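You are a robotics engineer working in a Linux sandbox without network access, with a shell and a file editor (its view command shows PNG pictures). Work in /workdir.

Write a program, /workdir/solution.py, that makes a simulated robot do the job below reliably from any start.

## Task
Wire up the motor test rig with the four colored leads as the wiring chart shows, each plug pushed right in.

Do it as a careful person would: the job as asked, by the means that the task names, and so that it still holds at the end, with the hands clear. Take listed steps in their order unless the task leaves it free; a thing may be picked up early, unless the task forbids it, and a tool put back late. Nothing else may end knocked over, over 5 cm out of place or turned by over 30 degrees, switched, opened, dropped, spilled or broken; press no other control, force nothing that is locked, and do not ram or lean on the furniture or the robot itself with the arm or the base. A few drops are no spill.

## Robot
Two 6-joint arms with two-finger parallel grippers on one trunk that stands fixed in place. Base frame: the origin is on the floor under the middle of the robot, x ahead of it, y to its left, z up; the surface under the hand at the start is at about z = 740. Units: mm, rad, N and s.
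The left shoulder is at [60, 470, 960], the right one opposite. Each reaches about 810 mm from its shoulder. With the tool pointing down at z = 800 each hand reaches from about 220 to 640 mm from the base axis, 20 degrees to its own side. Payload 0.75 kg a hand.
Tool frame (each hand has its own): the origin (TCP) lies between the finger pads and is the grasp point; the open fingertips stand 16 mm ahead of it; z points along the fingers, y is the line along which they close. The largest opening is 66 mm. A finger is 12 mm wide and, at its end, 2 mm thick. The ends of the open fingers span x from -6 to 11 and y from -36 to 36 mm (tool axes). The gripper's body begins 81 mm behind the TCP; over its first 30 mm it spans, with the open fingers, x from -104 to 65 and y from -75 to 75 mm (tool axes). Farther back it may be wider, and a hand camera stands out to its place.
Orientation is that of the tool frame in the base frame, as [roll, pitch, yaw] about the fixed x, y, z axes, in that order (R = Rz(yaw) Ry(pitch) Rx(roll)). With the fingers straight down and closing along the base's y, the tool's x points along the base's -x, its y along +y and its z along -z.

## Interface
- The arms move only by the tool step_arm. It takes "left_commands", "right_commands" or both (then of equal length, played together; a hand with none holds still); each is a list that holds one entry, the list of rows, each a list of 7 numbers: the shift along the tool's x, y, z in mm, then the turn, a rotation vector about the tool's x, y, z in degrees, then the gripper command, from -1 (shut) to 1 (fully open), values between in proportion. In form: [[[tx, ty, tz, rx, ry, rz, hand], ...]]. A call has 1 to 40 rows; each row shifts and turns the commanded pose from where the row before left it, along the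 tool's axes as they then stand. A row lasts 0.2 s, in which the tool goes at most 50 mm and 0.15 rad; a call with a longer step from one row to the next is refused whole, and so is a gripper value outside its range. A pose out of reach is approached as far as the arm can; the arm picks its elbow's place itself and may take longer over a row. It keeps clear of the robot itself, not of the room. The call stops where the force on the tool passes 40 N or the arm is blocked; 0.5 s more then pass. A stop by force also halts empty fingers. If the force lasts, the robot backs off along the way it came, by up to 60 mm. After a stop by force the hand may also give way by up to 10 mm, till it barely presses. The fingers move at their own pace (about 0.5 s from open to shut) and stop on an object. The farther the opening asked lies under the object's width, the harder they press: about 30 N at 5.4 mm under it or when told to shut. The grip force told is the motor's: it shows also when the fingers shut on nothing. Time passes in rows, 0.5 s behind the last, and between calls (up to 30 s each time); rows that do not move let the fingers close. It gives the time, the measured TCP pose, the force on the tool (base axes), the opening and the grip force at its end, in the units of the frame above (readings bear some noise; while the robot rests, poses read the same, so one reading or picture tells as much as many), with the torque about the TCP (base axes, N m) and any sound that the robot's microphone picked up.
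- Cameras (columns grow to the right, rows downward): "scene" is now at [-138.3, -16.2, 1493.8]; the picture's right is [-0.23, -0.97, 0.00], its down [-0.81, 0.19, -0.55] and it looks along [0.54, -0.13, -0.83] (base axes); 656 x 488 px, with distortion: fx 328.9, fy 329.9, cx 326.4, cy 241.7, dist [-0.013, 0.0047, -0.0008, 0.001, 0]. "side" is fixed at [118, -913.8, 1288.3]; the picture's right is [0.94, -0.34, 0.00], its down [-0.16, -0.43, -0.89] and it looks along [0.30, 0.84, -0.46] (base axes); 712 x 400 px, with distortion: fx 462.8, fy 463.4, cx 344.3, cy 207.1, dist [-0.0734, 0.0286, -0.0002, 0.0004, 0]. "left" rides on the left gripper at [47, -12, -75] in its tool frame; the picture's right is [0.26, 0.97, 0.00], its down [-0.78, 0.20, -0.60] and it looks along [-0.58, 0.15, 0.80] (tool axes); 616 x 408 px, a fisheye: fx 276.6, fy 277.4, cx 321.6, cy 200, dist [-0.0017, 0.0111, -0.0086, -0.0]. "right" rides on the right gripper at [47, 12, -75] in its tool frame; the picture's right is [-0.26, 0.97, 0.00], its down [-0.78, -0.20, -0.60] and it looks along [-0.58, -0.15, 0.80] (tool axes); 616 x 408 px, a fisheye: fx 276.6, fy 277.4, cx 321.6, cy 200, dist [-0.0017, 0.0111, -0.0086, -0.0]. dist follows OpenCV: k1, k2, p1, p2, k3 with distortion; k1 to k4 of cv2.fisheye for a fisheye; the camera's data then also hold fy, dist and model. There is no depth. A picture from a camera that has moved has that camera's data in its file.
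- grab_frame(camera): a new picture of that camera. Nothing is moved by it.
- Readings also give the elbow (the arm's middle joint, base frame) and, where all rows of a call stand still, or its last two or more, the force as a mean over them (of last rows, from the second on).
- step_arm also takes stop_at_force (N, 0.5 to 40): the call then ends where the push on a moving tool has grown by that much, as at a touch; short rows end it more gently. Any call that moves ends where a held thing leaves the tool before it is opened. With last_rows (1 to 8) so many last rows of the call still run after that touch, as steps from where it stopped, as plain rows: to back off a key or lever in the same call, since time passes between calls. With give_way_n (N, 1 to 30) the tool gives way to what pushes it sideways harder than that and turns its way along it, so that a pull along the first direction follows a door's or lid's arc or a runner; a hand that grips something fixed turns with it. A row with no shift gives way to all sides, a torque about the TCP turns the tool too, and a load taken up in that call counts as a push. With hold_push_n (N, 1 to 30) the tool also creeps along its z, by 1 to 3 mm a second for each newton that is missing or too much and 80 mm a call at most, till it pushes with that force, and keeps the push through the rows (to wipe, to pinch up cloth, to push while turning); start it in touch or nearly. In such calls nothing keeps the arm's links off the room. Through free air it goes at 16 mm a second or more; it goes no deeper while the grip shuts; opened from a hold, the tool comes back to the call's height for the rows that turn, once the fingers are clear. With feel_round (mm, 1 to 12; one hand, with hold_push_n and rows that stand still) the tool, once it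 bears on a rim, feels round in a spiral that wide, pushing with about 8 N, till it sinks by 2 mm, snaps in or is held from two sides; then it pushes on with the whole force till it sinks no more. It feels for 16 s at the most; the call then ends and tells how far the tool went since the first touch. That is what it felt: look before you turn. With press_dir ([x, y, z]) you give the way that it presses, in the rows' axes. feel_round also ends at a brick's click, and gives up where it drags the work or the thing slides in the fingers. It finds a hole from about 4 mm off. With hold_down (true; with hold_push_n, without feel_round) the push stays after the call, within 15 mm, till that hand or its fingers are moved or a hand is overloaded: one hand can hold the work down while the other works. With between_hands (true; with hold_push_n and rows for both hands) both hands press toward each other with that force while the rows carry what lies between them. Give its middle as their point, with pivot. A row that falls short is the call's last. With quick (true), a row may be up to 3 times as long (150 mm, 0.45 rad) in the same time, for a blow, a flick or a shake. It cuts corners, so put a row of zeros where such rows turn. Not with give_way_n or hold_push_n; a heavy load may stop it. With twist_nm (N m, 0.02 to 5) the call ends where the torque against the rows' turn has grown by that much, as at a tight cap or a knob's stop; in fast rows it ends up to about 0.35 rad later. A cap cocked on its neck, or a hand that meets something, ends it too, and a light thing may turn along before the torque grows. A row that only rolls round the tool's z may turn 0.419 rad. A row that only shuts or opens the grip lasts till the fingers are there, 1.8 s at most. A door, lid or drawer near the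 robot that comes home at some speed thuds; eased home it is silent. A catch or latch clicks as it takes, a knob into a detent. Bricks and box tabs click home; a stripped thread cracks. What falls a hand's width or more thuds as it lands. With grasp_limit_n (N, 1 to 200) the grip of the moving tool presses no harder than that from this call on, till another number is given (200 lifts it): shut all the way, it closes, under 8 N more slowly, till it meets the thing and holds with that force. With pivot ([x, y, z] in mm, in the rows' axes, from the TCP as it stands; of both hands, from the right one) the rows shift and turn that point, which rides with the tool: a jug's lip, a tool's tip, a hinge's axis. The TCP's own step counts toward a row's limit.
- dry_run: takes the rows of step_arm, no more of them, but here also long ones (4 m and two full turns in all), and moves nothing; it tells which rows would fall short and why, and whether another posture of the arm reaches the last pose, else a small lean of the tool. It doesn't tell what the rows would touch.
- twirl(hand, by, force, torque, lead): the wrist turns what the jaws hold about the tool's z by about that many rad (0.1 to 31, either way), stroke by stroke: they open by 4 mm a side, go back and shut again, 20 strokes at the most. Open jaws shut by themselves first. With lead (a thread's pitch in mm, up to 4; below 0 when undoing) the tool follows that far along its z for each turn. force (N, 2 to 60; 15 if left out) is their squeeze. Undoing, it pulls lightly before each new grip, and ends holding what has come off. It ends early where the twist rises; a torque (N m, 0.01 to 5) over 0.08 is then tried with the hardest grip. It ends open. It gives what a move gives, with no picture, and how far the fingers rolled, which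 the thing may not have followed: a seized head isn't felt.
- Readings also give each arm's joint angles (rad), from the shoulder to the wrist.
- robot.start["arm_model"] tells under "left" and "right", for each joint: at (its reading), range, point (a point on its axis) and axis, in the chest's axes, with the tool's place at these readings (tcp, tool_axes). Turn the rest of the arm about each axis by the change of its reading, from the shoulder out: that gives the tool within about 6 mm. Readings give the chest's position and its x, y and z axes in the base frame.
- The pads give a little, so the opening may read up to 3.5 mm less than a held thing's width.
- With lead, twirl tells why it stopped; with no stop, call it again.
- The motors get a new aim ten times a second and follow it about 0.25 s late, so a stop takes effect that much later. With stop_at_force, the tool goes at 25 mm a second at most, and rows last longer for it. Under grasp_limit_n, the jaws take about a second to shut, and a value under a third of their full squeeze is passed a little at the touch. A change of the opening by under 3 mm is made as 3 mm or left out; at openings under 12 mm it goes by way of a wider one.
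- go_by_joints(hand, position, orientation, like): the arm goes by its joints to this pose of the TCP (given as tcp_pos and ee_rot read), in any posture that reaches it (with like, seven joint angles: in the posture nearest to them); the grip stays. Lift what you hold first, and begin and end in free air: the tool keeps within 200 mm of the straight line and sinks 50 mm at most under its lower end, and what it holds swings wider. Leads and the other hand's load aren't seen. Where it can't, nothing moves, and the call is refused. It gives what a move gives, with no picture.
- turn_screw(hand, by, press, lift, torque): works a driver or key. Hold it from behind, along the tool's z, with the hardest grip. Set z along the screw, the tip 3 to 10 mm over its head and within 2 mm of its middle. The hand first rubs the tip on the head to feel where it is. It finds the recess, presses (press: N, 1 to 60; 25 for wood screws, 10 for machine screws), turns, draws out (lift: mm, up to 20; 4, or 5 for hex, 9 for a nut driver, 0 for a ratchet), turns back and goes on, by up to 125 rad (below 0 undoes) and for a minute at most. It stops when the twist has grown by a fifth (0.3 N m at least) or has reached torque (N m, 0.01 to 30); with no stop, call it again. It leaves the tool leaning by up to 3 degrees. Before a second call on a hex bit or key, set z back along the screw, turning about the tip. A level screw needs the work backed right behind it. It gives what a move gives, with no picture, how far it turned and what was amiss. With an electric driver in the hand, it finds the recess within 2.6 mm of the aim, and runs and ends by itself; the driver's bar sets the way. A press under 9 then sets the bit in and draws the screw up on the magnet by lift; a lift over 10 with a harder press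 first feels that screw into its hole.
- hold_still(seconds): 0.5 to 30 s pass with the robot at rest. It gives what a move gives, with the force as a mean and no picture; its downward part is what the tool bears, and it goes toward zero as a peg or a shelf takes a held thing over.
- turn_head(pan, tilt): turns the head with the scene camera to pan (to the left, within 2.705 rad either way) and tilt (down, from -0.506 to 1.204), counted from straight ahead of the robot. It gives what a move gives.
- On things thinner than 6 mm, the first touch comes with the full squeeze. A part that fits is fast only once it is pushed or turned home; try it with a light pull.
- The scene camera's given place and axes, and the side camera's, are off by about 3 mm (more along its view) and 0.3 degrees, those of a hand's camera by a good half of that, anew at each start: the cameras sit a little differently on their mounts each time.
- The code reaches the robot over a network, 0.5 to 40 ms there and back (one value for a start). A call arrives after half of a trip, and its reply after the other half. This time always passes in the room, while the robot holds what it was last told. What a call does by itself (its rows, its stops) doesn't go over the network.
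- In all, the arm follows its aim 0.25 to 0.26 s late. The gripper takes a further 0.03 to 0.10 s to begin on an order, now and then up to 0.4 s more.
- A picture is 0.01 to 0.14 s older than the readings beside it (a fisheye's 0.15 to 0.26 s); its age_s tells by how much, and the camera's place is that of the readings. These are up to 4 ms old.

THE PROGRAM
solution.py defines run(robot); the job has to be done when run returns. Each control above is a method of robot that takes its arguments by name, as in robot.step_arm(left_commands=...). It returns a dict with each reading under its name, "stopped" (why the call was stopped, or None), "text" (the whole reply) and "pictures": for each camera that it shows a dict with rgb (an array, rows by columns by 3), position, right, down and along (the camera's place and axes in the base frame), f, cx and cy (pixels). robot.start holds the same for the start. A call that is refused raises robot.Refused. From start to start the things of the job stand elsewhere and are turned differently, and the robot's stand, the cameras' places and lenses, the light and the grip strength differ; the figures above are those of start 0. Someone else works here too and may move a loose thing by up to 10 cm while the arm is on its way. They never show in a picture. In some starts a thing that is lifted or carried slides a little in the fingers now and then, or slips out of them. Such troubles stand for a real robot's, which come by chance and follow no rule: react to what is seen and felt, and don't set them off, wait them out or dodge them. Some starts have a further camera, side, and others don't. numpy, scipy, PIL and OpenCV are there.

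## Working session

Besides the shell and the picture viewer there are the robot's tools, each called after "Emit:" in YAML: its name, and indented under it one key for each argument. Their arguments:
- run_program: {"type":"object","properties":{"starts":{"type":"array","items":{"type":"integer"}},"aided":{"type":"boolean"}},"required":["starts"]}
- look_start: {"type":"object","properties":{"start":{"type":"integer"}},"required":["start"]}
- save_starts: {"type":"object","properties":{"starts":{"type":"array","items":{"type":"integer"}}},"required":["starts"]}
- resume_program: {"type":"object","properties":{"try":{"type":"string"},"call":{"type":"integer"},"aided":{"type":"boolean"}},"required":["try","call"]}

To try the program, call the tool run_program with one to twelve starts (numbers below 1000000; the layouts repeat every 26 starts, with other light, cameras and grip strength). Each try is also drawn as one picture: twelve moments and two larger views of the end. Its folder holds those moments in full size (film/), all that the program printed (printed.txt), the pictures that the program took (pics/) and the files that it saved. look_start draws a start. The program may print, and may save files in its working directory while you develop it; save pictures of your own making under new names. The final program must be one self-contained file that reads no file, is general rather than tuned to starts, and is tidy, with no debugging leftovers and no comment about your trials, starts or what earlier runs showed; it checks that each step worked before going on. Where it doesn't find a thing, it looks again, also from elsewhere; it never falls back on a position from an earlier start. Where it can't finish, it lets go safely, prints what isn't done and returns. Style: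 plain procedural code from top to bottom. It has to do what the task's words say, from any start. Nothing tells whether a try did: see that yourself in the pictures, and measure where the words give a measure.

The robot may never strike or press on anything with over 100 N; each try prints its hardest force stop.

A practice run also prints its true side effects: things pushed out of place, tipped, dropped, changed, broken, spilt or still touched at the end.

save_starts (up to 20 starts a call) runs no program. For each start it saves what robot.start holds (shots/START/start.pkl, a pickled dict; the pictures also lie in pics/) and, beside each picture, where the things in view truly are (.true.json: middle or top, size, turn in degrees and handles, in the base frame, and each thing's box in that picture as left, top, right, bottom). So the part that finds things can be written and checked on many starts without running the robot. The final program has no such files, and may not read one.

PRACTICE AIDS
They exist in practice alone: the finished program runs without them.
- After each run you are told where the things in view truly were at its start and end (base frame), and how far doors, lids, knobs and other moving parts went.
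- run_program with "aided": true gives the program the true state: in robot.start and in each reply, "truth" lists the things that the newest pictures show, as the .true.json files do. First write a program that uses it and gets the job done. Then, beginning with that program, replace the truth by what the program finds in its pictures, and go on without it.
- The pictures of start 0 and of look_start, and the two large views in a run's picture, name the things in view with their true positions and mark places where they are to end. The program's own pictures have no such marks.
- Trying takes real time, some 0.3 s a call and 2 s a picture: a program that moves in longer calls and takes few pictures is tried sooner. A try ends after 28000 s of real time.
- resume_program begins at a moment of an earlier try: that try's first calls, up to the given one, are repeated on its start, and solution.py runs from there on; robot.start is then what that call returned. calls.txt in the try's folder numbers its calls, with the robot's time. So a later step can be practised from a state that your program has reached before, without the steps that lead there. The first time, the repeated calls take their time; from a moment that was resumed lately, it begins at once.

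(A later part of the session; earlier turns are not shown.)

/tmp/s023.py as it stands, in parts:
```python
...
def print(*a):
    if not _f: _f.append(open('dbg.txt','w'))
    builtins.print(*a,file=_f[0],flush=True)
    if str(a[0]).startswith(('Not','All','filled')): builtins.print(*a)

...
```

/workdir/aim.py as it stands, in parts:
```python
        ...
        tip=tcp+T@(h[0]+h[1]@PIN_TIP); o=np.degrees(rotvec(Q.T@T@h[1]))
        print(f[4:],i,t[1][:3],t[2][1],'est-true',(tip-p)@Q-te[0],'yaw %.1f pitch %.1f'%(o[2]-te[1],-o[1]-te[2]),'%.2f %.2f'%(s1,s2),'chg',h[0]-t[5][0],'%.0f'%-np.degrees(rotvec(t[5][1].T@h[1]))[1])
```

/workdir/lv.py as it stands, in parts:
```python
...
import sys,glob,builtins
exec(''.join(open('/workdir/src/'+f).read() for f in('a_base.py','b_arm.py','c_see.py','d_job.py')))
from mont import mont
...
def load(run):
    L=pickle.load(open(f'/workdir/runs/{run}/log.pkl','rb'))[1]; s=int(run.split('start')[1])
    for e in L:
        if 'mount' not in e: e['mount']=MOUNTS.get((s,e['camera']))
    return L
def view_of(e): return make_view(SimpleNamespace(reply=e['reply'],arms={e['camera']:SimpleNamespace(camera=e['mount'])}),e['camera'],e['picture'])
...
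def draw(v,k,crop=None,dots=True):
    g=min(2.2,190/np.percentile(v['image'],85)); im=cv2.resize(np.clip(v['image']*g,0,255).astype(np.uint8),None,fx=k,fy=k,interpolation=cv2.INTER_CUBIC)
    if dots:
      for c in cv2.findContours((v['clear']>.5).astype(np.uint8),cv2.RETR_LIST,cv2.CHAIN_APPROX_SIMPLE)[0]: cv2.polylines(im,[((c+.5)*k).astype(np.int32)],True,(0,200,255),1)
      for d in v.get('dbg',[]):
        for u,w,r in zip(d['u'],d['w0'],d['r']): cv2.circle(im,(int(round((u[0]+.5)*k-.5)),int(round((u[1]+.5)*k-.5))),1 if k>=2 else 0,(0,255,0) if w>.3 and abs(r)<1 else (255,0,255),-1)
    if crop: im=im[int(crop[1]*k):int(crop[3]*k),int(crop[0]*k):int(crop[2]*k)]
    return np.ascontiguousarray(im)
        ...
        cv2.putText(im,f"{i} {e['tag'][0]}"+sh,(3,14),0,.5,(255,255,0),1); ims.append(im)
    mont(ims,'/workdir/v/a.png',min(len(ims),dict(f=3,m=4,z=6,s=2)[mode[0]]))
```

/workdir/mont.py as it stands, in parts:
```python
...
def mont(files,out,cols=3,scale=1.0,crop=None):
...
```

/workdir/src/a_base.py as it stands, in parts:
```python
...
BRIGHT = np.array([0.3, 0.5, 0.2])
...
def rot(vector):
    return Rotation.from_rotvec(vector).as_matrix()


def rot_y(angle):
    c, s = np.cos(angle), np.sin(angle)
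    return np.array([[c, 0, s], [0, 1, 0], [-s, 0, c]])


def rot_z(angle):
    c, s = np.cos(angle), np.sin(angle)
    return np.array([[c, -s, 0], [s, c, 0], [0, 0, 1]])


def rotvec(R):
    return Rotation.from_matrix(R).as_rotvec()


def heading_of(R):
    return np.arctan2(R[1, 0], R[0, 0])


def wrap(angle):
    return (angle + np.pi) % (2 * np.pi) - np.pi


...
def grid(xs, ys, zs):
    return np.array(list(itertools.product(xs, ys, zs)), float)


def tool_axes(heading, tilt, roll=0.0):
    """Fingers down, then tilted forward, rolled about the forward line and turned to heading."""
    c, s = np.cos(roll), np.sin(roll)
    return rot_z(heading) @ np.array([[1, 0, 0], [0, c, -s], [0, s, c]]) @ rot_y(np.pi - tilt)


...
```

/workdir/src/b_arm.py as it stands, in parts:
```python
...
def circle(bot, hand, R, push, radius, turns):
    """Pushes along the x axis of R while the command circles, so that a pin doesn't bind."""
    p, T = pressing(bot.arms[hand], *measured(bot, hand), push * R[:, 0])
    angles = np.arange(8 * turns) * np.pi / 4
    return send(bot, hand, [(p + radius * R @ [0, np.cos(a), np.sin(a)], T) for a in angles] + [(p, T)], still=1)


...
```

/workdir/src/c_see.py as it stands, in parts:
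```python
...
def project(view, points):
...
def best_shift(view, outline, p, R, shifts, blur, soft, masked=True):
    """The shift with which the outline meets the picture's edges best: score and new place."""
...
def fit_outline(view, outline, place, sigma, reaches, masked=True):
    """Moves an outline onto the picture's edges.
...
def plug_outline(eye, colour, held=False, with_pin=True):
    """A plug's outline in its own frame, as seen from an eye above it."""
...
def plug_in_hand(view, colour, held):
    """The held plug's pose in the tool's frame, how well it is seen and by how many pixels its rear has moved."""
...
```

```bash
cd /workdir; cat > /tmp/t11.py <<'E'
import sys; sys.path.insert(0,'/workdir')
from aim import *
D=[d for d in pickle.load(open('/tmp/held.pkl','rb')) if d['n']==1 and d['run'].startswith('031')]
def prior(d,h=4.5):
    t=d['tilt']; T=tool_axes(0,t)
    return np.array([9,0,16])+(np.array([9.0,0,h]))@T, T.T
ims=[];E=[]
for d in D:
    v=view_of(d['e']); tcp,T=v['tool']; pr=prior(d)
    h,s,_=plug_in_hand(v,d['colour'],pr); o=np.degrees(rotvec(d['Q'].T@T@h[1])); te=d['te']
    pt=np.degrees(np.arctan2(h[1][2,0],-h[1][0,0])); pe=-o[1]-te[2]; E.append(pe)
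    c=(h[0]-[9,0,16])@pr[1]
    print(d['run'][9:],d['i'],d['colour'][:3],'tilt %.0f in-tool %.0f'%(np.degrees(d['tilt']),pt),c,'perr %.1f yerr %.1f'%(pe,wrap(np.radians(o[2]-te[1]))*57.3),'%.2f %.2f'%(s,d['s2']))
    x=305 if d['e']['camera']=='left' else 325
    im=draw(v,3,(x-45,80,x+45,220),True); cv2.putText(im,f"{d['run'][9:]} {d['i']} {pe:.0f}",(3,14),0,.5,(255,255,0),1); ims.append(im)
print(np.median(E),np.std(E))
mont(ims[:21],'/workdir/v/a.png',7)
E
python /tmp/t11.py
```

```text
0 5 blu tilt 26 in-tool 27 [ 6.8 -0.3  4.3] perr 0.0 yerr -0.9 0.93 1.00
0 14 blu tilt 20 in-tool 19 [ 6.7 -0.3  4.5] perr 1.4 yerr 0.3 0.92 0.96
0 31 blu tilt 20 in-tool 19 [ 5.7 -0.2  4.2] perr 2.0 yerr -0.8 0.93 0.88
0 43 blu tilt 32 in-tool 32 [ 6.8 -0.5  3.6] perr 1.7 yerr -0.9 0.94 0.37
0 56 yel tilt 26 in-tool 27 [ 5.4 -0.3  3.9] perr 2.0 yerr 0.0 0.93 1.00
0 89 yel tilt 25 in-tool 23 [ 2.8 -0.3  4.7] perr 2.5 yerr -0.9 0.92 1.00
1 5 red tilt 26 in-tool 23 [11.9  0.   5.8] perr -0.8 yerr 0.7 0.88 1.00
1 17 blu tilt 26 in-tool 25 [12.  -0.4  4.1] perr 0.7 yerr 0.0 0.73 1.00
1 29 red tilt 26 in-tool 18 [13.9  0.   6.7] perr -0.7 yerr -179.9 0.93 1.00
1 35 blu tilt 26 in-tool 25 [10.2 -0.5  3.9] perr 0.6 yerr -0.3 0.83 1.00
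1 42 red tilt 26 in-tool 22 [13.8 -0.   5.9] perr 0.1 yerr 179.7 0.89 1.00
1 58 bla tilt 26 in-tool 23 [12.8 -0.   4.7] perr 1.0 yerr -1.4 0.75 1.00
13 5 red tilt 26 in-tool 21 [10.4  0.2  4.6] perr 6.1 yerr 0.0 0.96 1.00
13 30 bla tilt 26 in-tool 22 [10.1  0.2  4. ] perr 3.7 yerr -0.6 0.84 1.00
19 5 blu tilt 26 in-tool 23 [16.1 -0.5  5. ] perr 5.1 yerr -1.1 0.52 1.00
19 11 red tilt 26 in-tool 25 [5.4 0.2 4.3] perr -0.4 yerr 0.4 0.95 1.00
19 24 blu tilt 26 in-tool 46 [ 2.2 -0.7  5.9] perr -19.6 yerr -1.5 0.71 1.00
19 30 red tilt 26 in-tool 24 [7.1 0.2 4.4] perr 1.9 yerr -0.3 0.95 1.00
19 43 blu tilt 26 in-tool 31 [10.7 -1.   4.5] perr -2.7 yerr -0.6 0.55 0.97
19 49 red tilt 25 in-tool 24 [6.5 0.2 4.2] perr 3.5 yerr -1.0 0.91 1.00
21 5 red tilt 35 in-tool 33 [17.9  0.3  5.3] perr 2.4 yerr -2.6 0.75 1.00
21 20 blu tilt 26 in-tool 23 [13.8 -0.5  4.2] perr -0.5 yerr 0.9 0.84 0.69
21 32 red tilt 35 in-tool 35 [5.3 0.2 4.9] perr 1.3 yerr -0.2 0.76 0.03
21 38 blu tilt 20 in-tool 20 [14.9 -0.6  5.5] perr -0.3 yerr 2.0 0.84 0.90
21 50 blu tilt 32 in-tool 28 [15.6 -0.8  6.3] perr -1.7 yerr 1.0 0.76 0.28
5 5 red tilt 26 in-tool 23 [10.3  0.1  4.7] perr 4.0 yerr 0.6 0.85 1.00
5 17 red tilt 26 in-tool 24 [4.  0.  3.9] perr 5.1 yerr -0.4 0.92 1.00
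5 33 red tilt 25 in-tool 25 [8.1 0.1 4.3] perr 5.0 yerr -0.2 0.93 1.00
5 53 bla tilt 32 in-tool 18 [9.3 0.  5.1] perr 2.5 yerr -0.6 0.75 1.00
5 71 yel tilt 26 in-tool 21 [ 9.7 -0.2  4.8] perr 0.5 yerr 1.0 0.83 0.31
7 5 blu tilt 26 in-tool 27 [12.6  0.4  4.4] perr 0.3 yerr -1.0 0.60 0.99
7 18 blu tilt 25 in-tool 27 [13.4 -0.1  3.6] perr 1.8 yerr -0.5 0.67 0.92
7 47 red tilt 35 in-tool 38 [11.6  0.5  3.8] perr 2.6 yerr 0.7 0.79 1.00
7 59 red tilt 26 in-tool 24 [13.   0.4  4.6] perr 2.9 yerr 0.4 0.94 1.00
7 75 yel tilt 26 in-tool 26 [13.3 -0.4  3.9] perr 0.9 yerr -0.3 0.87 0.98
9 5 blu tilt 26 in-tool 15 [ 8.  -0.4  4.9] perr 3.1 yerr 1.0 0.95 1.00
9 18 red tilt 20 in-tool 3 [ 5.7 -0.1  4.1] perr -0.9 yerr 0.3 0.91 1.00
9 24 blu tilt 26 in-tool 17 [ 8.3 -0.5  3.7] perr 4.1 yerr 0.6 0.95 1.00
9 37 red tilt 20 in-tool 19 [9.  0.  5.4] perr 1.6 yerr 0.1 0.87 1.00
9 46 red tilt 36 in-tool 25 [13.   1.1  6.4] perr 5.5 yerr -3.2 0.92 0.99
9 66 yel tilt 26 in-tool 23 [ 7.7 -0.3  4.4] perr 1.6 yerr -1.0 0.91 0.96
9 78 red tilt 36 in-tool 53 [5.5 0.2 4.6] perr -18.1 yerr -178.6 0.59 1.00
1.584635066798897 4.823462248416913
```

View /workdir/v/a.png

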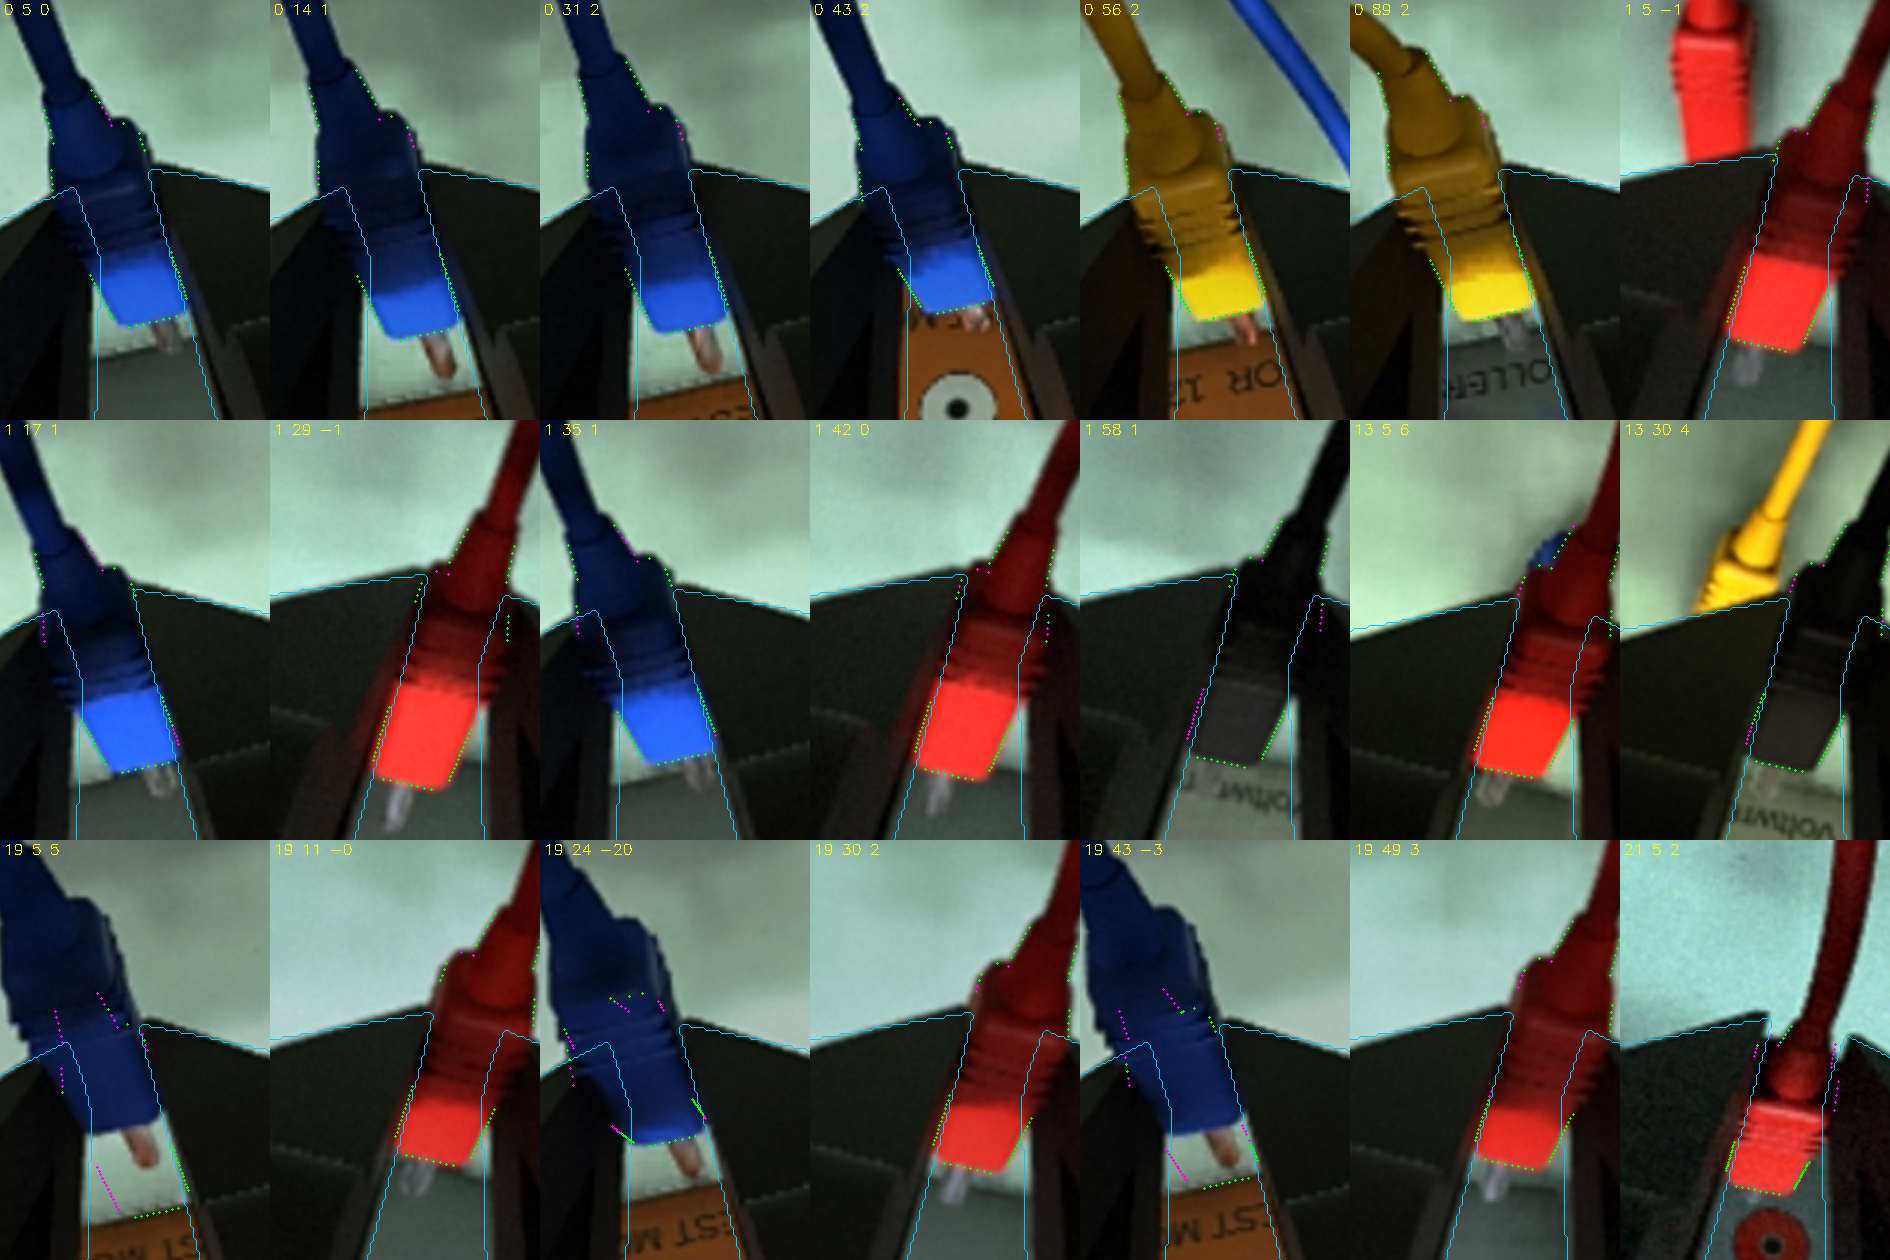

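```bash
cd /workdir; grep -h -E "^ +(in|enter|push|wig|circ)|snap" runs/029_start0/dbg.txt | cut -c1-150 | head -70
```

```text
     in 0 0 -0.1:-1 3.2:-0 4.3:-3 4.7:5 4.5:-8 [ 4.5  1.  -2.4] [-7.6 -4.3  1.8] red[490 -22 780]/-90/88
     in 0 0 -1.2:-7 [-1.2 -2.1 -1.3] [-7.1 -8.4  0.4] red[488 -25 778]/-89/89
     in 0 -1.5 -0.3:1 1.3:-0 3.1:-3 3.2:-8 [ 3.2  0.8 -1.5] [-7.7 -5.3  3.6] red[490 -22 779]/-90/89
     in 0 1.5 -0.1:5 1.0:-1 2.5:-1 3.8:-5 5.4:-9 [5.4 1.  1.4] [-8.8 -5.6  4.3] red[496 -23 779]/-90/92
     in 1.5 0 -5.8:-2 -5.5:-8 [-5.5  5.2 -2.5] [-8.  -5.3  2.2] red[490 -20 772]/-90/94
     in -1.5 0 -1.1:-1 1.0:-2 3.3:-2 3.7:-6 4.8:-10 [4.8 0.5 0.8] [-10.1  -5.4   3.7] red[494 -23 778]/-90/95
     in 0 -3 -4.2:-5 -3.5:-9 [-3.5  1.1 -5.2] [-9.2 -4.6  3.5] red[490 -23 768]/-91/99
     in 0 3 0.0:-0 2.6:1 2.9:-1 2.9:-6 3.2:-9 [3.2 0.7 1.5] [-8.5 -2.3  4.1] red[494 -22 776]/-90/99
     in 0 0 -5.3:-4 -5.2:-7 [-5.2 -1.8 -3. ] [-7.3  2.8  1.6] red[502  73 776]/-87/95
     in 0 0 -0.6:0 2.0:-0 3.8:-1 6.0:-1 7.5:-4 8.0:-9 [ 8.   1.4 -1.8] [-8.6  5.   3.7] red[506  75 777]/-88/96
     push 7 [ 2.9 -0.5 -0.7] [-7.2  0.3  3.1] red[508  75 777]/-87/97
     push 7 [ 5.3 -1.4  0.2] [-10.9   2.5   5.7] red[510  74 778]/-86/95
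     push 8 [ 9.2 -1.8  2. ] [-11.4   1.3   5.7] red[514  73 779]/-87/93
     push 8 [12.2 -2.5  2.8] [-7.1  0.4  3.7] red[517  72 779]/-87/92
   ! left 223 ['heard: snap']
     push 9 [17.1 -2.2  3.4] [-7.6 -0.   3.2] red[521  72 780]/-87/91
     in 0 0 -0.2:2 2.8:-0 3.9:-0 6.9:-0 8.9:-2 9.2:-4 10.0:-9 [10.   0.2 -1.3] [-9.1 -5.   3.7] red[494 -22 783]/-90/84
     push 7 [ 7.2 -1.2 -3. ] [-0.4  4.5 -0.7] red[501 -23 780]/-89/89
     push 7 [ 9.8 -0.4 -3.8] [-6.2  2.6  5. ] red[504 -22 780]/-91/91
     push 8 [12.8  0.3 -4. ] [-7.1  1.2  2.5] red[507 -21 780]/-91/91
   ! right 294 ['heard: snap']
     push 8 [16.4  1.6 -4.4] [-8.2  0.3  2.7] red[510 -20 779]/-91/92
     in 0 0 -1.1:-1 1.0:-1 3.6:-0 6.0:-1 7.2:-2 8.7:-5 11.8:-5 [11.8 -0.2 -1.1] [-5.3 -2.2  1.2] blu[ 498 -163  781]/-92/88
     push 7 [ 3.7 -0.1 -0.5] [-7.5 -2.2  0.7] blu[ 502 -163  781]/-92/89
     push 7 [ 5.  -0.1 -2. ] [-12.4  -4.5   2.2] blu[ 503 -163  780]/-92/91
     push 8 [ 5.5 -0.1 -2.3] [-15.5  -4.3   4.9] blu[ 503 -163  779]/-92/91
     push 8 [ 5.7  0.1 -2.3] [-18.6  -6.9   5.9] blu[ 503 -163  779]/-92/91
     push 9 [ 5.9  0.1 -2.3] [-17.5  -5.4   4.3] blu[ 504 -163  779]/-92/91
     push 10 [ 6.8  0.  -2.3] [-18.1  -5.8   6.1] blu[ 504 -163  779]/-92/91
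     push 11 [ 8.   0.  -2.1] [-17.5  -5.4   2.7] blu[ 506 -163  779]/-92/92
   ! right 382 ['heard: snap']
     push 12 [11.2 -0.7 -2.1] [-13.6  -3.    2.7] blu[ 509 -164  779]/-92/91
     in 0 0 -1.0:-0 1.4:-0 4.3:0 6.0:-2 7.0:-5 9.4:-7 [ 9.4  0.5 -0.5] [-6.6 -0.5  3.2] blu[ 541 -280  781]/-85/87
     push 7 [ 2.8 -0.6  0. ] [-11.   -0.7   1.4] blu[ 544 -281  781]/-85/87
     push 7 [ 3.6 -0.5 -0.8] [-12.9  -1.1   2.3] blu[ 544 -280  781]/-85/88
     push 8 [ 3.9 -0.4 -0.8] [-16.7  -1.2   4. ] blu[ 544 -280  781]/-85/88
     push 8 [ 5.3 -0.7 -1. ] [-14.8  -1.7   3. ] blu[ 546 -280  780]/-85/89
   ! right 457 ['heard: snap']
     push 9 [ 9.1 -1.3 -1.3] [-7.2  0.1 -1.5] blu[ 550 -280  780]/-85/89
     in 0 0 -1.4:-0 1.7:-0 3.7:-0 5.9:-1 6.8:-4 8.5:-7 [ 8.5 -0.2 -1.2] [-6.6 -3.3  2.8] yel[ 497 -120  781]/-91/87
     push 7 [ 5.8 -0.3 -0.6] [-5.3 -1.   0.7] yel[ 503 -120  781]/-90/88
     push 7 [ 8.  -0.5 -2.4] [-9.8 -3.2  2. ] yel[ 505 -120  780]/-91/91
     push 8 [ 8.8 -0.4 -2.7] [-13.8  -5.1   0.5] yel[ 505 -120  779]/-91/91
     push 8 [ 9.2 -0.3 -3. ] [-16.   -5.9   6.5] yel[ 506 -120  779]/-91/92
     push 9 [ 9.7 -0.3 -2.9] [-16.8  -4.9   6.2] yel[ 506 -120  779]/-91/92
     push 10 [10.1 -0.2 -3.1] [-18.   -6.1   7.5] yel[ 507 -120  779]/-91/92
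     push 11 [10.5 -0.2 -3.3] [-20.2  -7.1   4.7] yel[ 507 -120  779]/-91/92
     push 12 [11.7 -0.2 -3.2] [-19.9  -5.9   7.4] yel[ 508 -120  779]/-91/92
   ! right 548 ['heard: snap']
     push 14 [13.5 -0.2 -3.2] [-19.3  -5.    3. ] yel[ 510 -120  779]/-91/92
     in 0 0 -0.0:0 2.2:1 4.2:0 5.6:-2 7.7:-5 10.8:-3 12.3:-3 [12.3  0.4 -0.6] [-2.9 -1.3  2.5] yel[ 548 -325  781]/-84/87
     push 7 [ 2.  -0.3 -0.4] [-12.2  -0.5   2.9] yel[ 550 -325  781]/-84/88
     push 7 [ 3.4 -0.5 -0.7] [-13.5  -0.9   3.9] yel[ 551 -325  781]/-84/88
     push 8 [ 3.9 -0.6 -0.8] [-17.5  -0.9   4.5] yel[ 552 -325  781]/-83/88
   ! right 624 ['heard: snap']
     push 8 [ 7.6 -1.  -0.7] [-10.4  -0.1   2.1] yel[ 556 -324  780]/-83/89
     in 0 0 -1.5:-1 -1.1:-6 -0.9:-10 [-0.9  1.6 -1. ] [-9.8 -3.4  2.8] bla[493 -61 788]/-91/92
     in 0 0 0.8:-2 0.6:-2 1.0:-4 1.0:-6 1.7:-15 [ 1.7  3.3 -3.7] [-15.4  -6.2   4.9] bla[493 -60 786]/-92/94
     in 0 -1.5 -0.7:-0 1.0:-1 1.3:-7 [ 1.3  0.4 -2.1] [-7.  -2.8  3. ] bla[493 -62 781]/-91/99
     in 0 1.5 -0.2:2 -0.8:-2 -0.1:-7 [-0.1  1.3 -0.2] [-7.2 -5.3  2.3] bla[493 -61 785]/-92/99
     in 1.5 0 -0.3:0 0.6:-2 0.8:-6 2.1:-8 [ 2.1  4.1 -3.2] [-7.9 -1.2  2.8] bla[494 -59 781]/-93/103
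     in -1.5 0 -0.6:0 0.0:-2 1.1:-11 [ 1.1  0.5 -3. ] [-11.1  -6.1   3.9] bla[495 -62 777]/-92/107
     in 0 -3 0.1:-2 0.3:-3 0.5:-8 [ 0.5  2.  -5.4] [-8.1 -4.6  1.7] bla[494 -60 774]/-91/108
     in 0 3 -1.2:-1 0.3:-4 0.2:-5 0.3:-10 [0.3 0.5 1.3] [-9.8 -3.5  2.3] bla[495 -62 782]/-91/108
     in 0 0 -0.2:-0 3.0:-1 3.9:1 6.1:-1 6.8:-5 7.9:-7 [ 7.9  0.4 -0.9] [-7.2 -3.9  2.9] bla[499 -63 780]/-91/89
     push 7 [ 6.3 -0.6 -0.4] [-8.3 -2.5 -2.9] bla[505 -64 780]/-90/90
     push 7 [ 8.1 -0.5 -1. ] [-13.6  -3.6   2.4] bla[507 -64 780]/-91/91
   ! right 830 ['heard: snap']
     push 8 [11.8 -1.1 -1.5] [-10.6  -1.6   0.4] bla[511 -64 779]/-91/92
     in 0 0 -1.2:-0 2.0:-0 4.0:-1 4.3:-5 6.3:-5 9.8:-4 11.5:-6 [11.5  0.1 -1. ] [-5.9  3.1  2.4] bla[513 116 781]/-87/87
```

```bash
cd /workdir; cat > /tmp/t12.py <<'E'
import re,glob
for f in sorted(glob.glob('runs/031*/dbg.txt')):
    L=open(f).read().split('\n'); sock=None
    for i,l in enumerate(L):
        if l.startswith('   box'): sock=l[7:12]
        if l.startswith('     in'):
            tr=re.findall(r'(-?[\d.]+):(-?\d+)',l); t=re.search(r'/(-?\d+)/(\d+)',l)
            seq=[];j=i+1;snap=''
            while j<len(L) and L[j].startswith(('     enter','     push','   !','   down','   hold')):
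                m=re.match(r' +(enter|push) (\d+) \[ *(-?[\d.]+)',L[j])
                if m: seq.append(m[3])
                if 'snap' in L[j]: seq.append('SNAP')
                if 'hold' in L[j]: seq.append('H')
                j+=1
            print(f[14:-8],sock,t and t.groups(),'%s:%s'%tr[-1],' '.join(seq))
E
python /tmp/t12.py
```

```text
0 OUT B ('-90', '89') 4.2:-1 5.7 8.6 H 12.8 14.1 15.2 16.2 18.8 SNAP 24.8
0 M1 [  ('-86', '86') 4.7:-1 5.1 5.6 5.8 6. 6.5
0 M1 [  ('-86', '86') 4.8:-3 5.1 5.2 5.4 6.1 6.3
0 M1 [  ('-86', '85') 5.1:1 5.3 5.2 5.7 6. 6.4
0 M1 [  ('-86', '85') 4.9:-2 5. 5.6 5.8 6. 6.3
0 M1 [  ('-85', '86') 3.8:-1 4.6 5.8 6.2 6.8 7.8 8.6 8.7 9. 9.5 11.6 15.7 22.8 30.5
0 M1 [- ('-89', '87') 3.1:-5 5.7 6.3 7. 8.5 9.8 11.5 13.5 15.4 18.1 21.6 26.4 32.1
0 M2 [  ('-94', '88') 3.4:-0 4.3 4.8 5.5 6.8 7.6 9. 9.6 11.2 13.3 16.7 20.9 26.4 33.5
0 OUT A ('-90', '85') 3.3:-1 5.1 6.3 7.5 9.7 11.5 14.7 18.3 23.1 29.7
1 IN+ [ ('-92', '81') 5.5:-1 7.2 8.1 H 11.4 16.7 35.7
1 OUT B ('-94', '86') 4.1:-0 4. 4. 4.9 6.3 8. H 8.4 8.7 9. 9.9 11.2 13.8 25.7 42.5
1 IN+ [ ('89', '82') 2.1:-1 6.9 8.8 H 15.5 32.3
1 - [ 1 ('-89', '85') 3.3:-1 5. 5.9 8.7 10.3 11.9 14.4 17. 25.9 41.8
13 IN+ [ ('-82', '83') 3.3:-1 5.8 6.8 8.5 H 9.5 10.3 11.8 12.9 16.8 22.6 35.2
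13 - [11 ('-84', '86') 3.3:-4 6. 6.9 7.2 7.4 7.5 7.1 7.2 7.9 8. 10.2 13. 24.2 38.
19 IN+ [ ('-89', '86') 5.1:-4 6.1 7.2 9.6 H 10.6 11.3 12.6 13.9 17.4 22.2 28.8
19 IN+ [ ('-96', '86') 3.9:-0 5.3 7.3 10.6 H 11.6 12.7 14.2 15.6 19.8 24.4 36.3
19 IN+ [ ('-105', '85') 4.8:-1 5.2 6. 7.5 9.5 H 11.2 11.5 12.7 13.6 15.9 18.6 23.4 27.6
21 IN+ [ ('-86', '88') 2.1:-2 1.3 1.9
21 IN+ [ ('-87', '90') 1.8:-4 3.9 4.2 14.3 H 47.8
21 M1 [- ('-113', '84') 4.4:-1 5. 7.4 8.3 9.2 10.8 13.3 16.8 32.7
21 M1 [- ('-115', '80') 4.4:-2 7.6 7.7 8.4 9.6 11. 12.9 16.5 30.5
21 M1 [- ('-113', '85') 4.0:-2 4.8 5.6 8.8 9.5 10.2 12.3 14.3 18.4 25. 45.7
5 IN+ [ ('-96', '83') 4.2:0 4.4 7.6 8.4 H 10.4 13.4 22.9 33.4
5 IN+ [ ('-96', '82') 4.0:-0 5.5 6.8 7.7 10.6 H 12.4 14.7 22.5 31.2
5 IN+ [ ('-98', '83') 5.3:-1 6.7 7.9 9.2 H 10.6 11.8 13.5 15.8 22.1 33.6
5 - [-4 ('-93', '83') 1.7:-10 1.8 5.1 5.6 6.5 6.9
5 - [-4 ('-94', '90') 5.5:-3 6.7 9.2 12.1 14.5 18.1 24.9 34.
5 M2 [- ('-106', '84') 4.4:-0 8.2 9.4 10.4 10.6 11.7 15.3 22.9 35.7
7 OUT B ('-99', '88') 5.2:-0 7.4 8.3 H 10. 10.4 10.9 11.3 12.1 13. 16.4 21.1 28.5
7 M1 [  ('-122', '87') 4.3:-0 7. 8.8 13.1 13.5 14.7 15.5 17.2 19. 29.6
7 IN+ [ ('-93', '85') 5.1:-1 5. 5.5 12.6 H 21.9 27.8
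7 IN+ [ ('-92', '82') 4.1:0 5.4 6.3 13.7 H 22.6 25.2 27.7
7 M2 [- ('-126', '86') 1.9:-1 5.1 6.4 7. 8.9 10.5 11.2 12.2 12.6 15.6 20.8 31.7
9 OUT B ('-95', '85') 3.7:2 7.1 8.1 H 9.1 9.5 10. 10.2 10.4 10.8 13.9 21. 33.5
9 OUT B ('-87', '84') 4.5:-1 5.3 6.1 8. H 8.5 8.7 9.1 9. 9.3 9.6 11.7 17.5 27.
9 IN+ [ ('-79', '84') 3.5:-2 5.7 7.3 9.7 H 11.5 13.5 17.5 27.4
9 + [9. ('-97', '83') 5.8:0 7.2 7.7 10.7 12. 14. 16.8 20.2 27.2
9 M2 [1 ('-103', '87') 4.6:-1 5.7 6.5 6.4 6.7 7. 7.1 7.3 7.6 7.9 9.2 11.9 23.7 37.5
9 + [9. ('89', '93') -0.2:-6 1.2 5.3 6.9 8.9 10.9 13.4 17.5 21.8 27.9
```

```bash
cd /workdir; cat > /tmp/t13.py <<'E'
import sys; sys.path.insert(0,'/workdir')
import aim,lv
from aim import *
D=[d for d in pickle.load(open('/tmp/held.pkl','rb')) if d['n']==1 and d['run'].startswith('031') and d['s2']>.6 and not(d['run'].endswith('19') and d['colour']=='blue')]
DARK={'red':-np.array([0,.6,.4]),'yellow':-np.array([0,.3,.7]),'blue':-np.array([.5,.5,0]),'black':-BRIGHT}
def fit(view,colour,held,dark,sz,ring_):
    tcp,T=view['tool']; last,found=tcp+T@held[0],[]
    for pitch in np.radians(range(-20,13,4)):
        R=T@held[1]@rot_y(pitch); eye=(view['p']-last)@R
        outline=plug_outline(eye,colour,held=True,with_pin=False)
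        if dark:
            outline[outline[:,0]<-9,9:]=DARK[colour]
        if ring_:
            outline=np.vstack([outline]+[outline[(np.abs(outline[:,4])>.9)&(outline[:,0]<-9)]]*3)
        shifts=grid(np.arange(-7,7.1,.5),np.arange(-2,2.1,.5),[0])@R.T
        score,p=best_shift(view,outline,last,R,shifts,1.0,2,masked=False)
        found.append((score-.1*abs(pitch),p,R,outline))
    _,p,R,outline=max(found,key=lambda f:f[0])
    p,R,share=fit_outline(view,outline,lambda x:(p+R@x[:3],R@rot(x[3:])),[2,2,sz,.02,.08,.015],[6,4,3,2,2],masked=False)
    return ((p-tcp)@T,T.T@R),share
V=[view_of(d['e']) for d in D]
for dark,sz,rg in((0,2,0),(0,.3,0),(1,2,0),(1,.3,0),(1,.3,1)):
    E=[];Y=[];S=[]
    for d,v in zip(D,V):
        tcp,T=v['tool']; A=tool_axes(0,d['tilt']); a=np.clip(((d['h'][0]-[9,0,16])@A.T)[0],4,14)
        h,s=fit(v,d['colour'],(np.array([9,0,16])+np.array([a,0,5.3])@A,A.T),dark,sz,rg)
        o=np.degrees(rotvec(d['Q'].T@T@h[1])); E.append(-o[1]-d['te'][2]); Y.append((o[2]-d['te'][1]+90)%180-90); S.append(s)
    print(dark,sz,rg,'med %.1f mad %.1f yaw %.1f %.1f share %.2f'%(np.median(E),1.48*np.median(np.abs(E-np.median(E))),np.mean(Y),np.std(Y),np.mean(S)),' '.join('%.0f'%e for e in E))
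print(' '.join(d['run'][9:]+d['colour'][0] for d in D))
E
python /tmp/t13.py
```

```text
0 2 0 med 0.9 mad 1.9 yaw -0.2 1.0 share 0.85 0 1 2 1 2 3 -1 -1 -0 -0 -2 6 0 0 1 3 2 -3 -0 2 5 4 3 -0 -2 1 3 -0 3 -4 0 1 7 2 -6
0 0.3 0 med 0.7 mad 2.2 yaw -0.2 1.0 share 0.84 -1 0 0 0 2 4 -1 2 -1 4 -1 5 0 -2 1 2 1 -2 1 2 3 4 3 -1 -0 1 2 0 3 -3 1 2 8 1 -8
1 2 0 med 2.1 mad 1.7 yaw -0.2 1.1 share 0.86 2 2 3 2 2 1 -0 2 0 1 -2 5 0 -0 2 3 2 3 5 4 5 4 3 1 1 2 3 2 3 -4 2 -0 6 2 -7
1 0.3 0 med 1.8 mad 1.8 yaw -0.2 1.1 share 0.84 1 2 2 1 2 2 -0 4 -0 3 -1 5 0 -2 1 3 1 2 6 4 3 4 3 0 1 1 3 2 3 -4 2 1 7 2 -7
1 0.3 1 med 2.1 mad 2.0 yaw -0.2 1.1 share 0.84 1 3 2 1 2 4 -0 7 0 5 0 5 2 -0 1 3 1 2 6 5 3 4 4 -1 -0 1 3 1 3 2 2 2 8 2 -7
0b 0b 0b 0y 0y 1r 1b 1r 1b 1r 1b 13r 13b 19r 19r 19r 21r 21b 21b 5r 5r 5r 5b 7b 7b 7r 7r 7y 9b 9r 9b 9r 9r 9y 9r
```

```bash
cd /workdir; cat >> /tmp/t13.py <<'E'
ims=[]
for d,v in zip(D,V):
    if (d['run'][9:],d['i']) not in (('5',5),('5',17),('13',5),('9',46),('9',18),('9',78),('0',14),('1',29)): continue
    tcp,T=v['tool']; A=tool_axes(0,d['tilt']); a=np.clip(((d['h'][0]-[9,0,16])@A.T)[0],4,14); v['dbg']=[]
    h,s=fit(v,d['colour'],(np.array([9,0,16])+np.array([a,0,5.3])@A,A.T),0,2,0)
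    o=np.degrees(rotvec(d['Q'].T@T@h[1])); e=-o[1]-d['te'][2]
    x=305 if d['e']['camera']=='left' else 325; k=5
    im=draw(v,k,None,True)
    p,R=tcp+T@h[0],T@h[1]
    for u in project(v,p+np.array([[31,0,0],[33,0,0],[31.5,0,1.5]])@R.T): cv2.circle(im,tuple(int(round((c+.5)*k-.5)) for c in u),2,(255,255,0),-1)
    im=np.ascontiguousarray(im[90*k:225*k,(x-45)*k:(x+45)*k]); cv2.putText(im,f"{d['run'][9:]} {d['i']} {e:.1f} Q{np.degrees(rotvec(d['Q']))[:2]} {d['te'][2]}",(3,14),0,.5,(255,255,0),1); ims.append(im)
mont(ims,'/workdir/v/a.png',4)
E
sed -i 's/^for dark,sz,rg in.*/for dark,sz,rg in():/' /tmp/t13.py; python /tmp/t13.py
```

```text
0b 0b 0b 0y 0y 1r 1b 1r 1b 1r 1b 13r 13b 19r 19r 19r 21r 21b 21b 5r 5r 5r 5b 7b 7b 7r 7r 7y 9b 9r 9b 9r 9r 9y 9r
```

View /workdir/v/a.png

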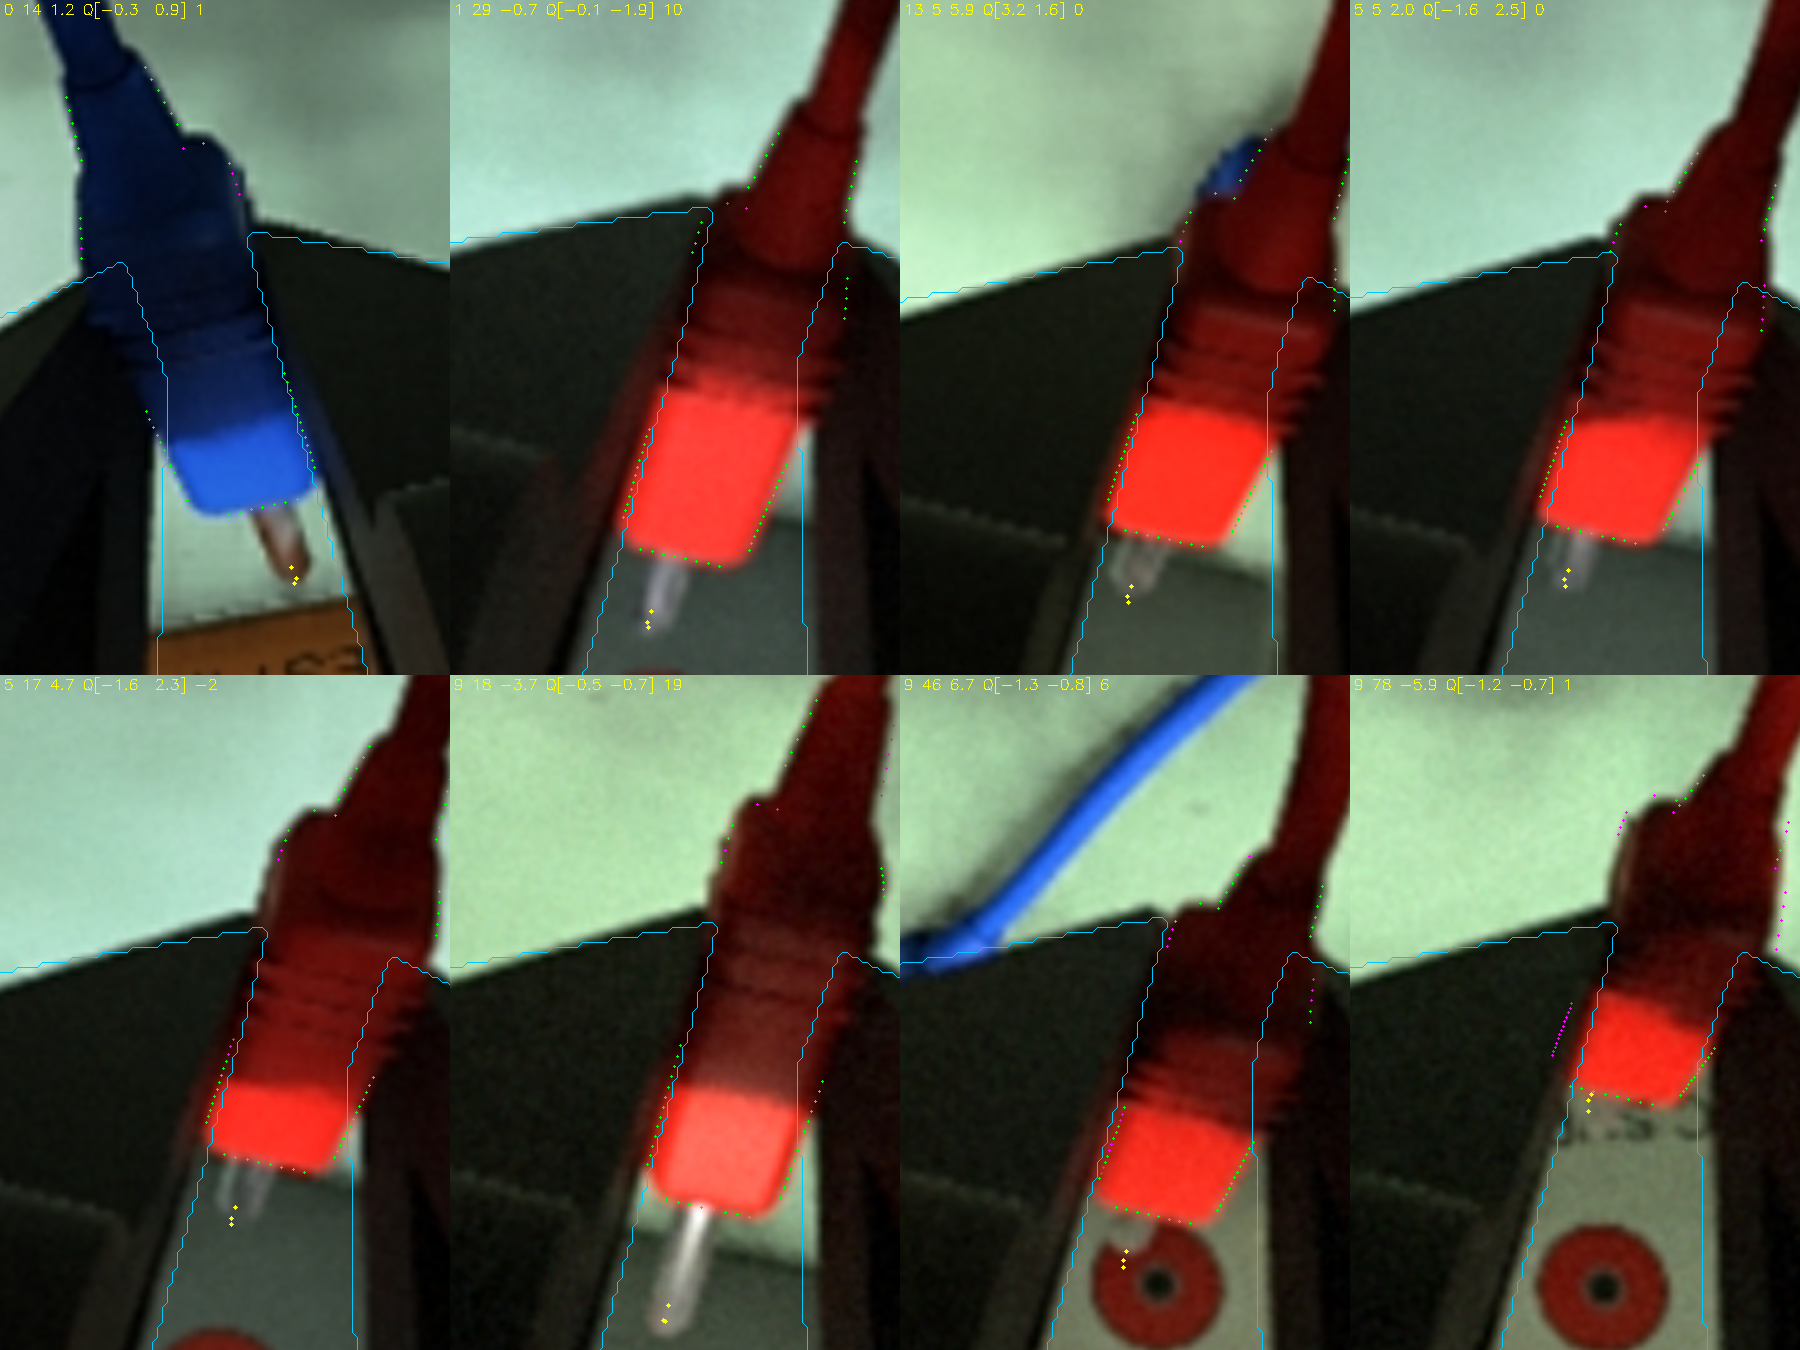

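```bash
cd /workdir; cat > /tmp/t14.py <<'E'
import sys; sys.path.insert(0,'/workdir')
from aim import *
A_=pickle.load(open('/tmp/held.pkl','rb'))
D=[d for d in A_ if d['n']==1 and d['run'].startswith('031') and d['s2']>.6 and not(d['run'].endswith('19') and d['colour']=='blue')]
H=[]
for d in A_:
    if d['n']==1 and not d['run'].startswith('031'):
        L=load(d['run']); e=L[d['i']-2]
        if e['tag'][0]!='held': continue
        tcp=np.array(e['reply'][e['camera']+'_tcp_pos']); P=[x for x in e['reply']['truth'] if x['name']==d['colour']+' plug' and np.linalg.norm(x['centre']-tcp)<40]
        if not P: continue
        Qe=d['Q']@rot_z(-heading_of(d['Q']))
        H.append(dict(d,e=e,Q=Qe@rot_z(np.radians(P[0]['yaw']+90)),te=(0,0,P[0]['tilt']-90)))
def fit(view,colour,held,pin,sz):
    tcp,T=view['tool']; last,found=tcp+T@held[0],[]
    for pitch in np.radians(range(-20,13,4)):
        R=T@held[1]@rot_y(pitch); eye=(view['p']-last)@R
        outline=plug_outline(eye,colour,held=True,with_pin=bool(pin) and eye[2]>-.47*eye[0])
        if pin==2: outline[outline[:,0]>16,9:]=[.3,-.9,.3]
        shifts=grid(np.arange(-7,7.1,.5),np.arange(-2,2.1,.5),[0])@R.T
        score,p=best_shift(view,outline,last,R,shifts,1.0,2,masked=False)
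        found.append((score-.1*abs(pitch),p,R,outline))
    _,p,R,outline=max(found,key=lambda f:f[0])
    p,R,share=fit_outline(view,outline,lambda x:(p+R@x[:3],R@rot(x[3:])),[2,2,sz,.02,.08,.015],[6,4,3,2,2],masked=False)
    return ((p-tcp)@T,T.T@R),share
for DD in (H,D):
  V=[view_of(d['e']) for d in DD]
  for pin,sz in((0,2),(1,2),(2,2),(1,.5),(2,.5)):
    E=[];Y=[];S=[];Z=[]
    for d,v in zip(DD,V):
        tcp,T=v['tool']; A=tool_axes(0,d['tilt']); a=np.clip(((d['h'][0]-[9,0,16])@A.T)[0],4,14)
        h,s=fit(v,d['colour'],(np.array([9,0,16])+np.array([a,0,5.3])@A,A.T),pin,sz)
        o=np.degrees(rotvec(d['Q'].T@T@h[1])); E.append(-o[1]-d['te'][2]); Y.append((o[2]-d['te'][1]+90)%180-90); S.append(s); Z.append(((h[0]-[9,0,16])@A.T)[2])
    print(pin,sz,'med %.1f mad %.1f yaw %.1f %.1f share %.2f h %.1f %.1f'%(np.median(E),1.48*np.median(np.abs(E-np.median(E))),np.mean(Y),np.std(Y),np.mean(S),np.mean(Z),np.std(Z)),' '.join('%.0f'%e for e in E))
E
python /tmp/t14.py
```

```text
0 2 med 0.2 mad 1.9 yaw -0.6 2.8 share 0.84 h 5.1 0.6 1 1 0 1 3 1 -0 3 2 1 -0 2 -2 -2 -1 0 -2 1 1 0 -2 -0 0 -1 2 -3 -2 0 -1
1 2 med -10.8 mad 7.2 yaw -0.7 3.0 share 0.72 h 4.7 0.9 -2 2 0 -14 -1 -6 2 1 0 0 -15 1 -16 -15 -15 -11 -4 7 -1 -14 -11 -12 -12 7 -13 -13 -12 -15 -15
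2 2 med -10.4 mad 7.2 yaw -0.7 2.9 share 0.74 h 4.9 0.9 -2 2 0 -14 3 -6 -0 1 0 0 -15 1 -16 -15 -15 -11 -4 0 -2 -1 -11 -12 -13 -10 -13 -13 -12 -15 -15
1 0.5 med -9.5 mad 8.6 yaw -0.8 2.9 share 0.72 h 4.7 0.7 -3 1 -1 -15 -0 -6 2 1 1 0 -16 1 -16 -15 -15 -15 -4 5 -2 -15 -9 -12 -12 6 -10 -13 -12 -14 -15
2 0.5 med -9.5 mad 8.6 yaw -0.7 2.9 share 0.74 h 4.8 0.7 -3 1 -1 -15 4 -6 -0 1 1 0 -16 1 -16 -15 -15 -15 -4 0 -2 -1 -9 -12 -10 -9 -10 -13 -12 -14 -15
0 2 med 0.9 mad 1.9 yaw -0.2 1.0 share 0.85 h 5.1 0.6 0 1 2 1 2 3 -1 -1 -0 -0 -2 6 0 0 1 3 2 -3 -0 2 5 4 3 -0 -2 1 3 -0 3 -4 0 1 7 2 -6
1 2 med -9.2 mad 7.7 yaw -0.1 1.0 share 0.70 h 4.9 0.9 -5 -1 -1 -1 0 -13 -12 -12 -9 -11 -1 -14 -1 -14 -13 -11 2 -16 6 -13 -9 -9 3 -14 3 1 -13 -13 -17 -22 -15 -3 -4 -14 -6
2 2 med -10.6 mad 6.8 yaw -0.1 1.0 share 0.71 h 4.8 0.9 -1 -1 -1 -1 2 -13 -12 -15 -9 -11 -1 -14 -0 -14 -13 -11 2 -16 -16 -13 -9 -9 -0 -14 1 1 -13 -13 -17 -15 -15 -3 4 -14 -6
1 0.5 med -10.8 mad 6.3 yaw -0.1 0.9 share 0.69 h 4.9 0.7 -7 -1 -0 -2 -0 -13 -18 -11 -9 -10 -1 -14 -0 -14 -13 -11 1 -16 6 -12 -12 -12 4 -17 0 1 -13 -14 -15 -20 -14 -2 -1 -14 -8
2 0.5 med -10.8 mad 6.3 yaw -0.1 1.0 share 0.70 h 4.8 0.7 -2 -1 -1 -2 2 -13 -18 -11 -9 -10 -1 -14 1 -14 -13 -11 1 -16 -15 -12 -12 -12 1 -17 0 1 -13 -14 -15 -14 -14 -2 7 -14 -8
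```

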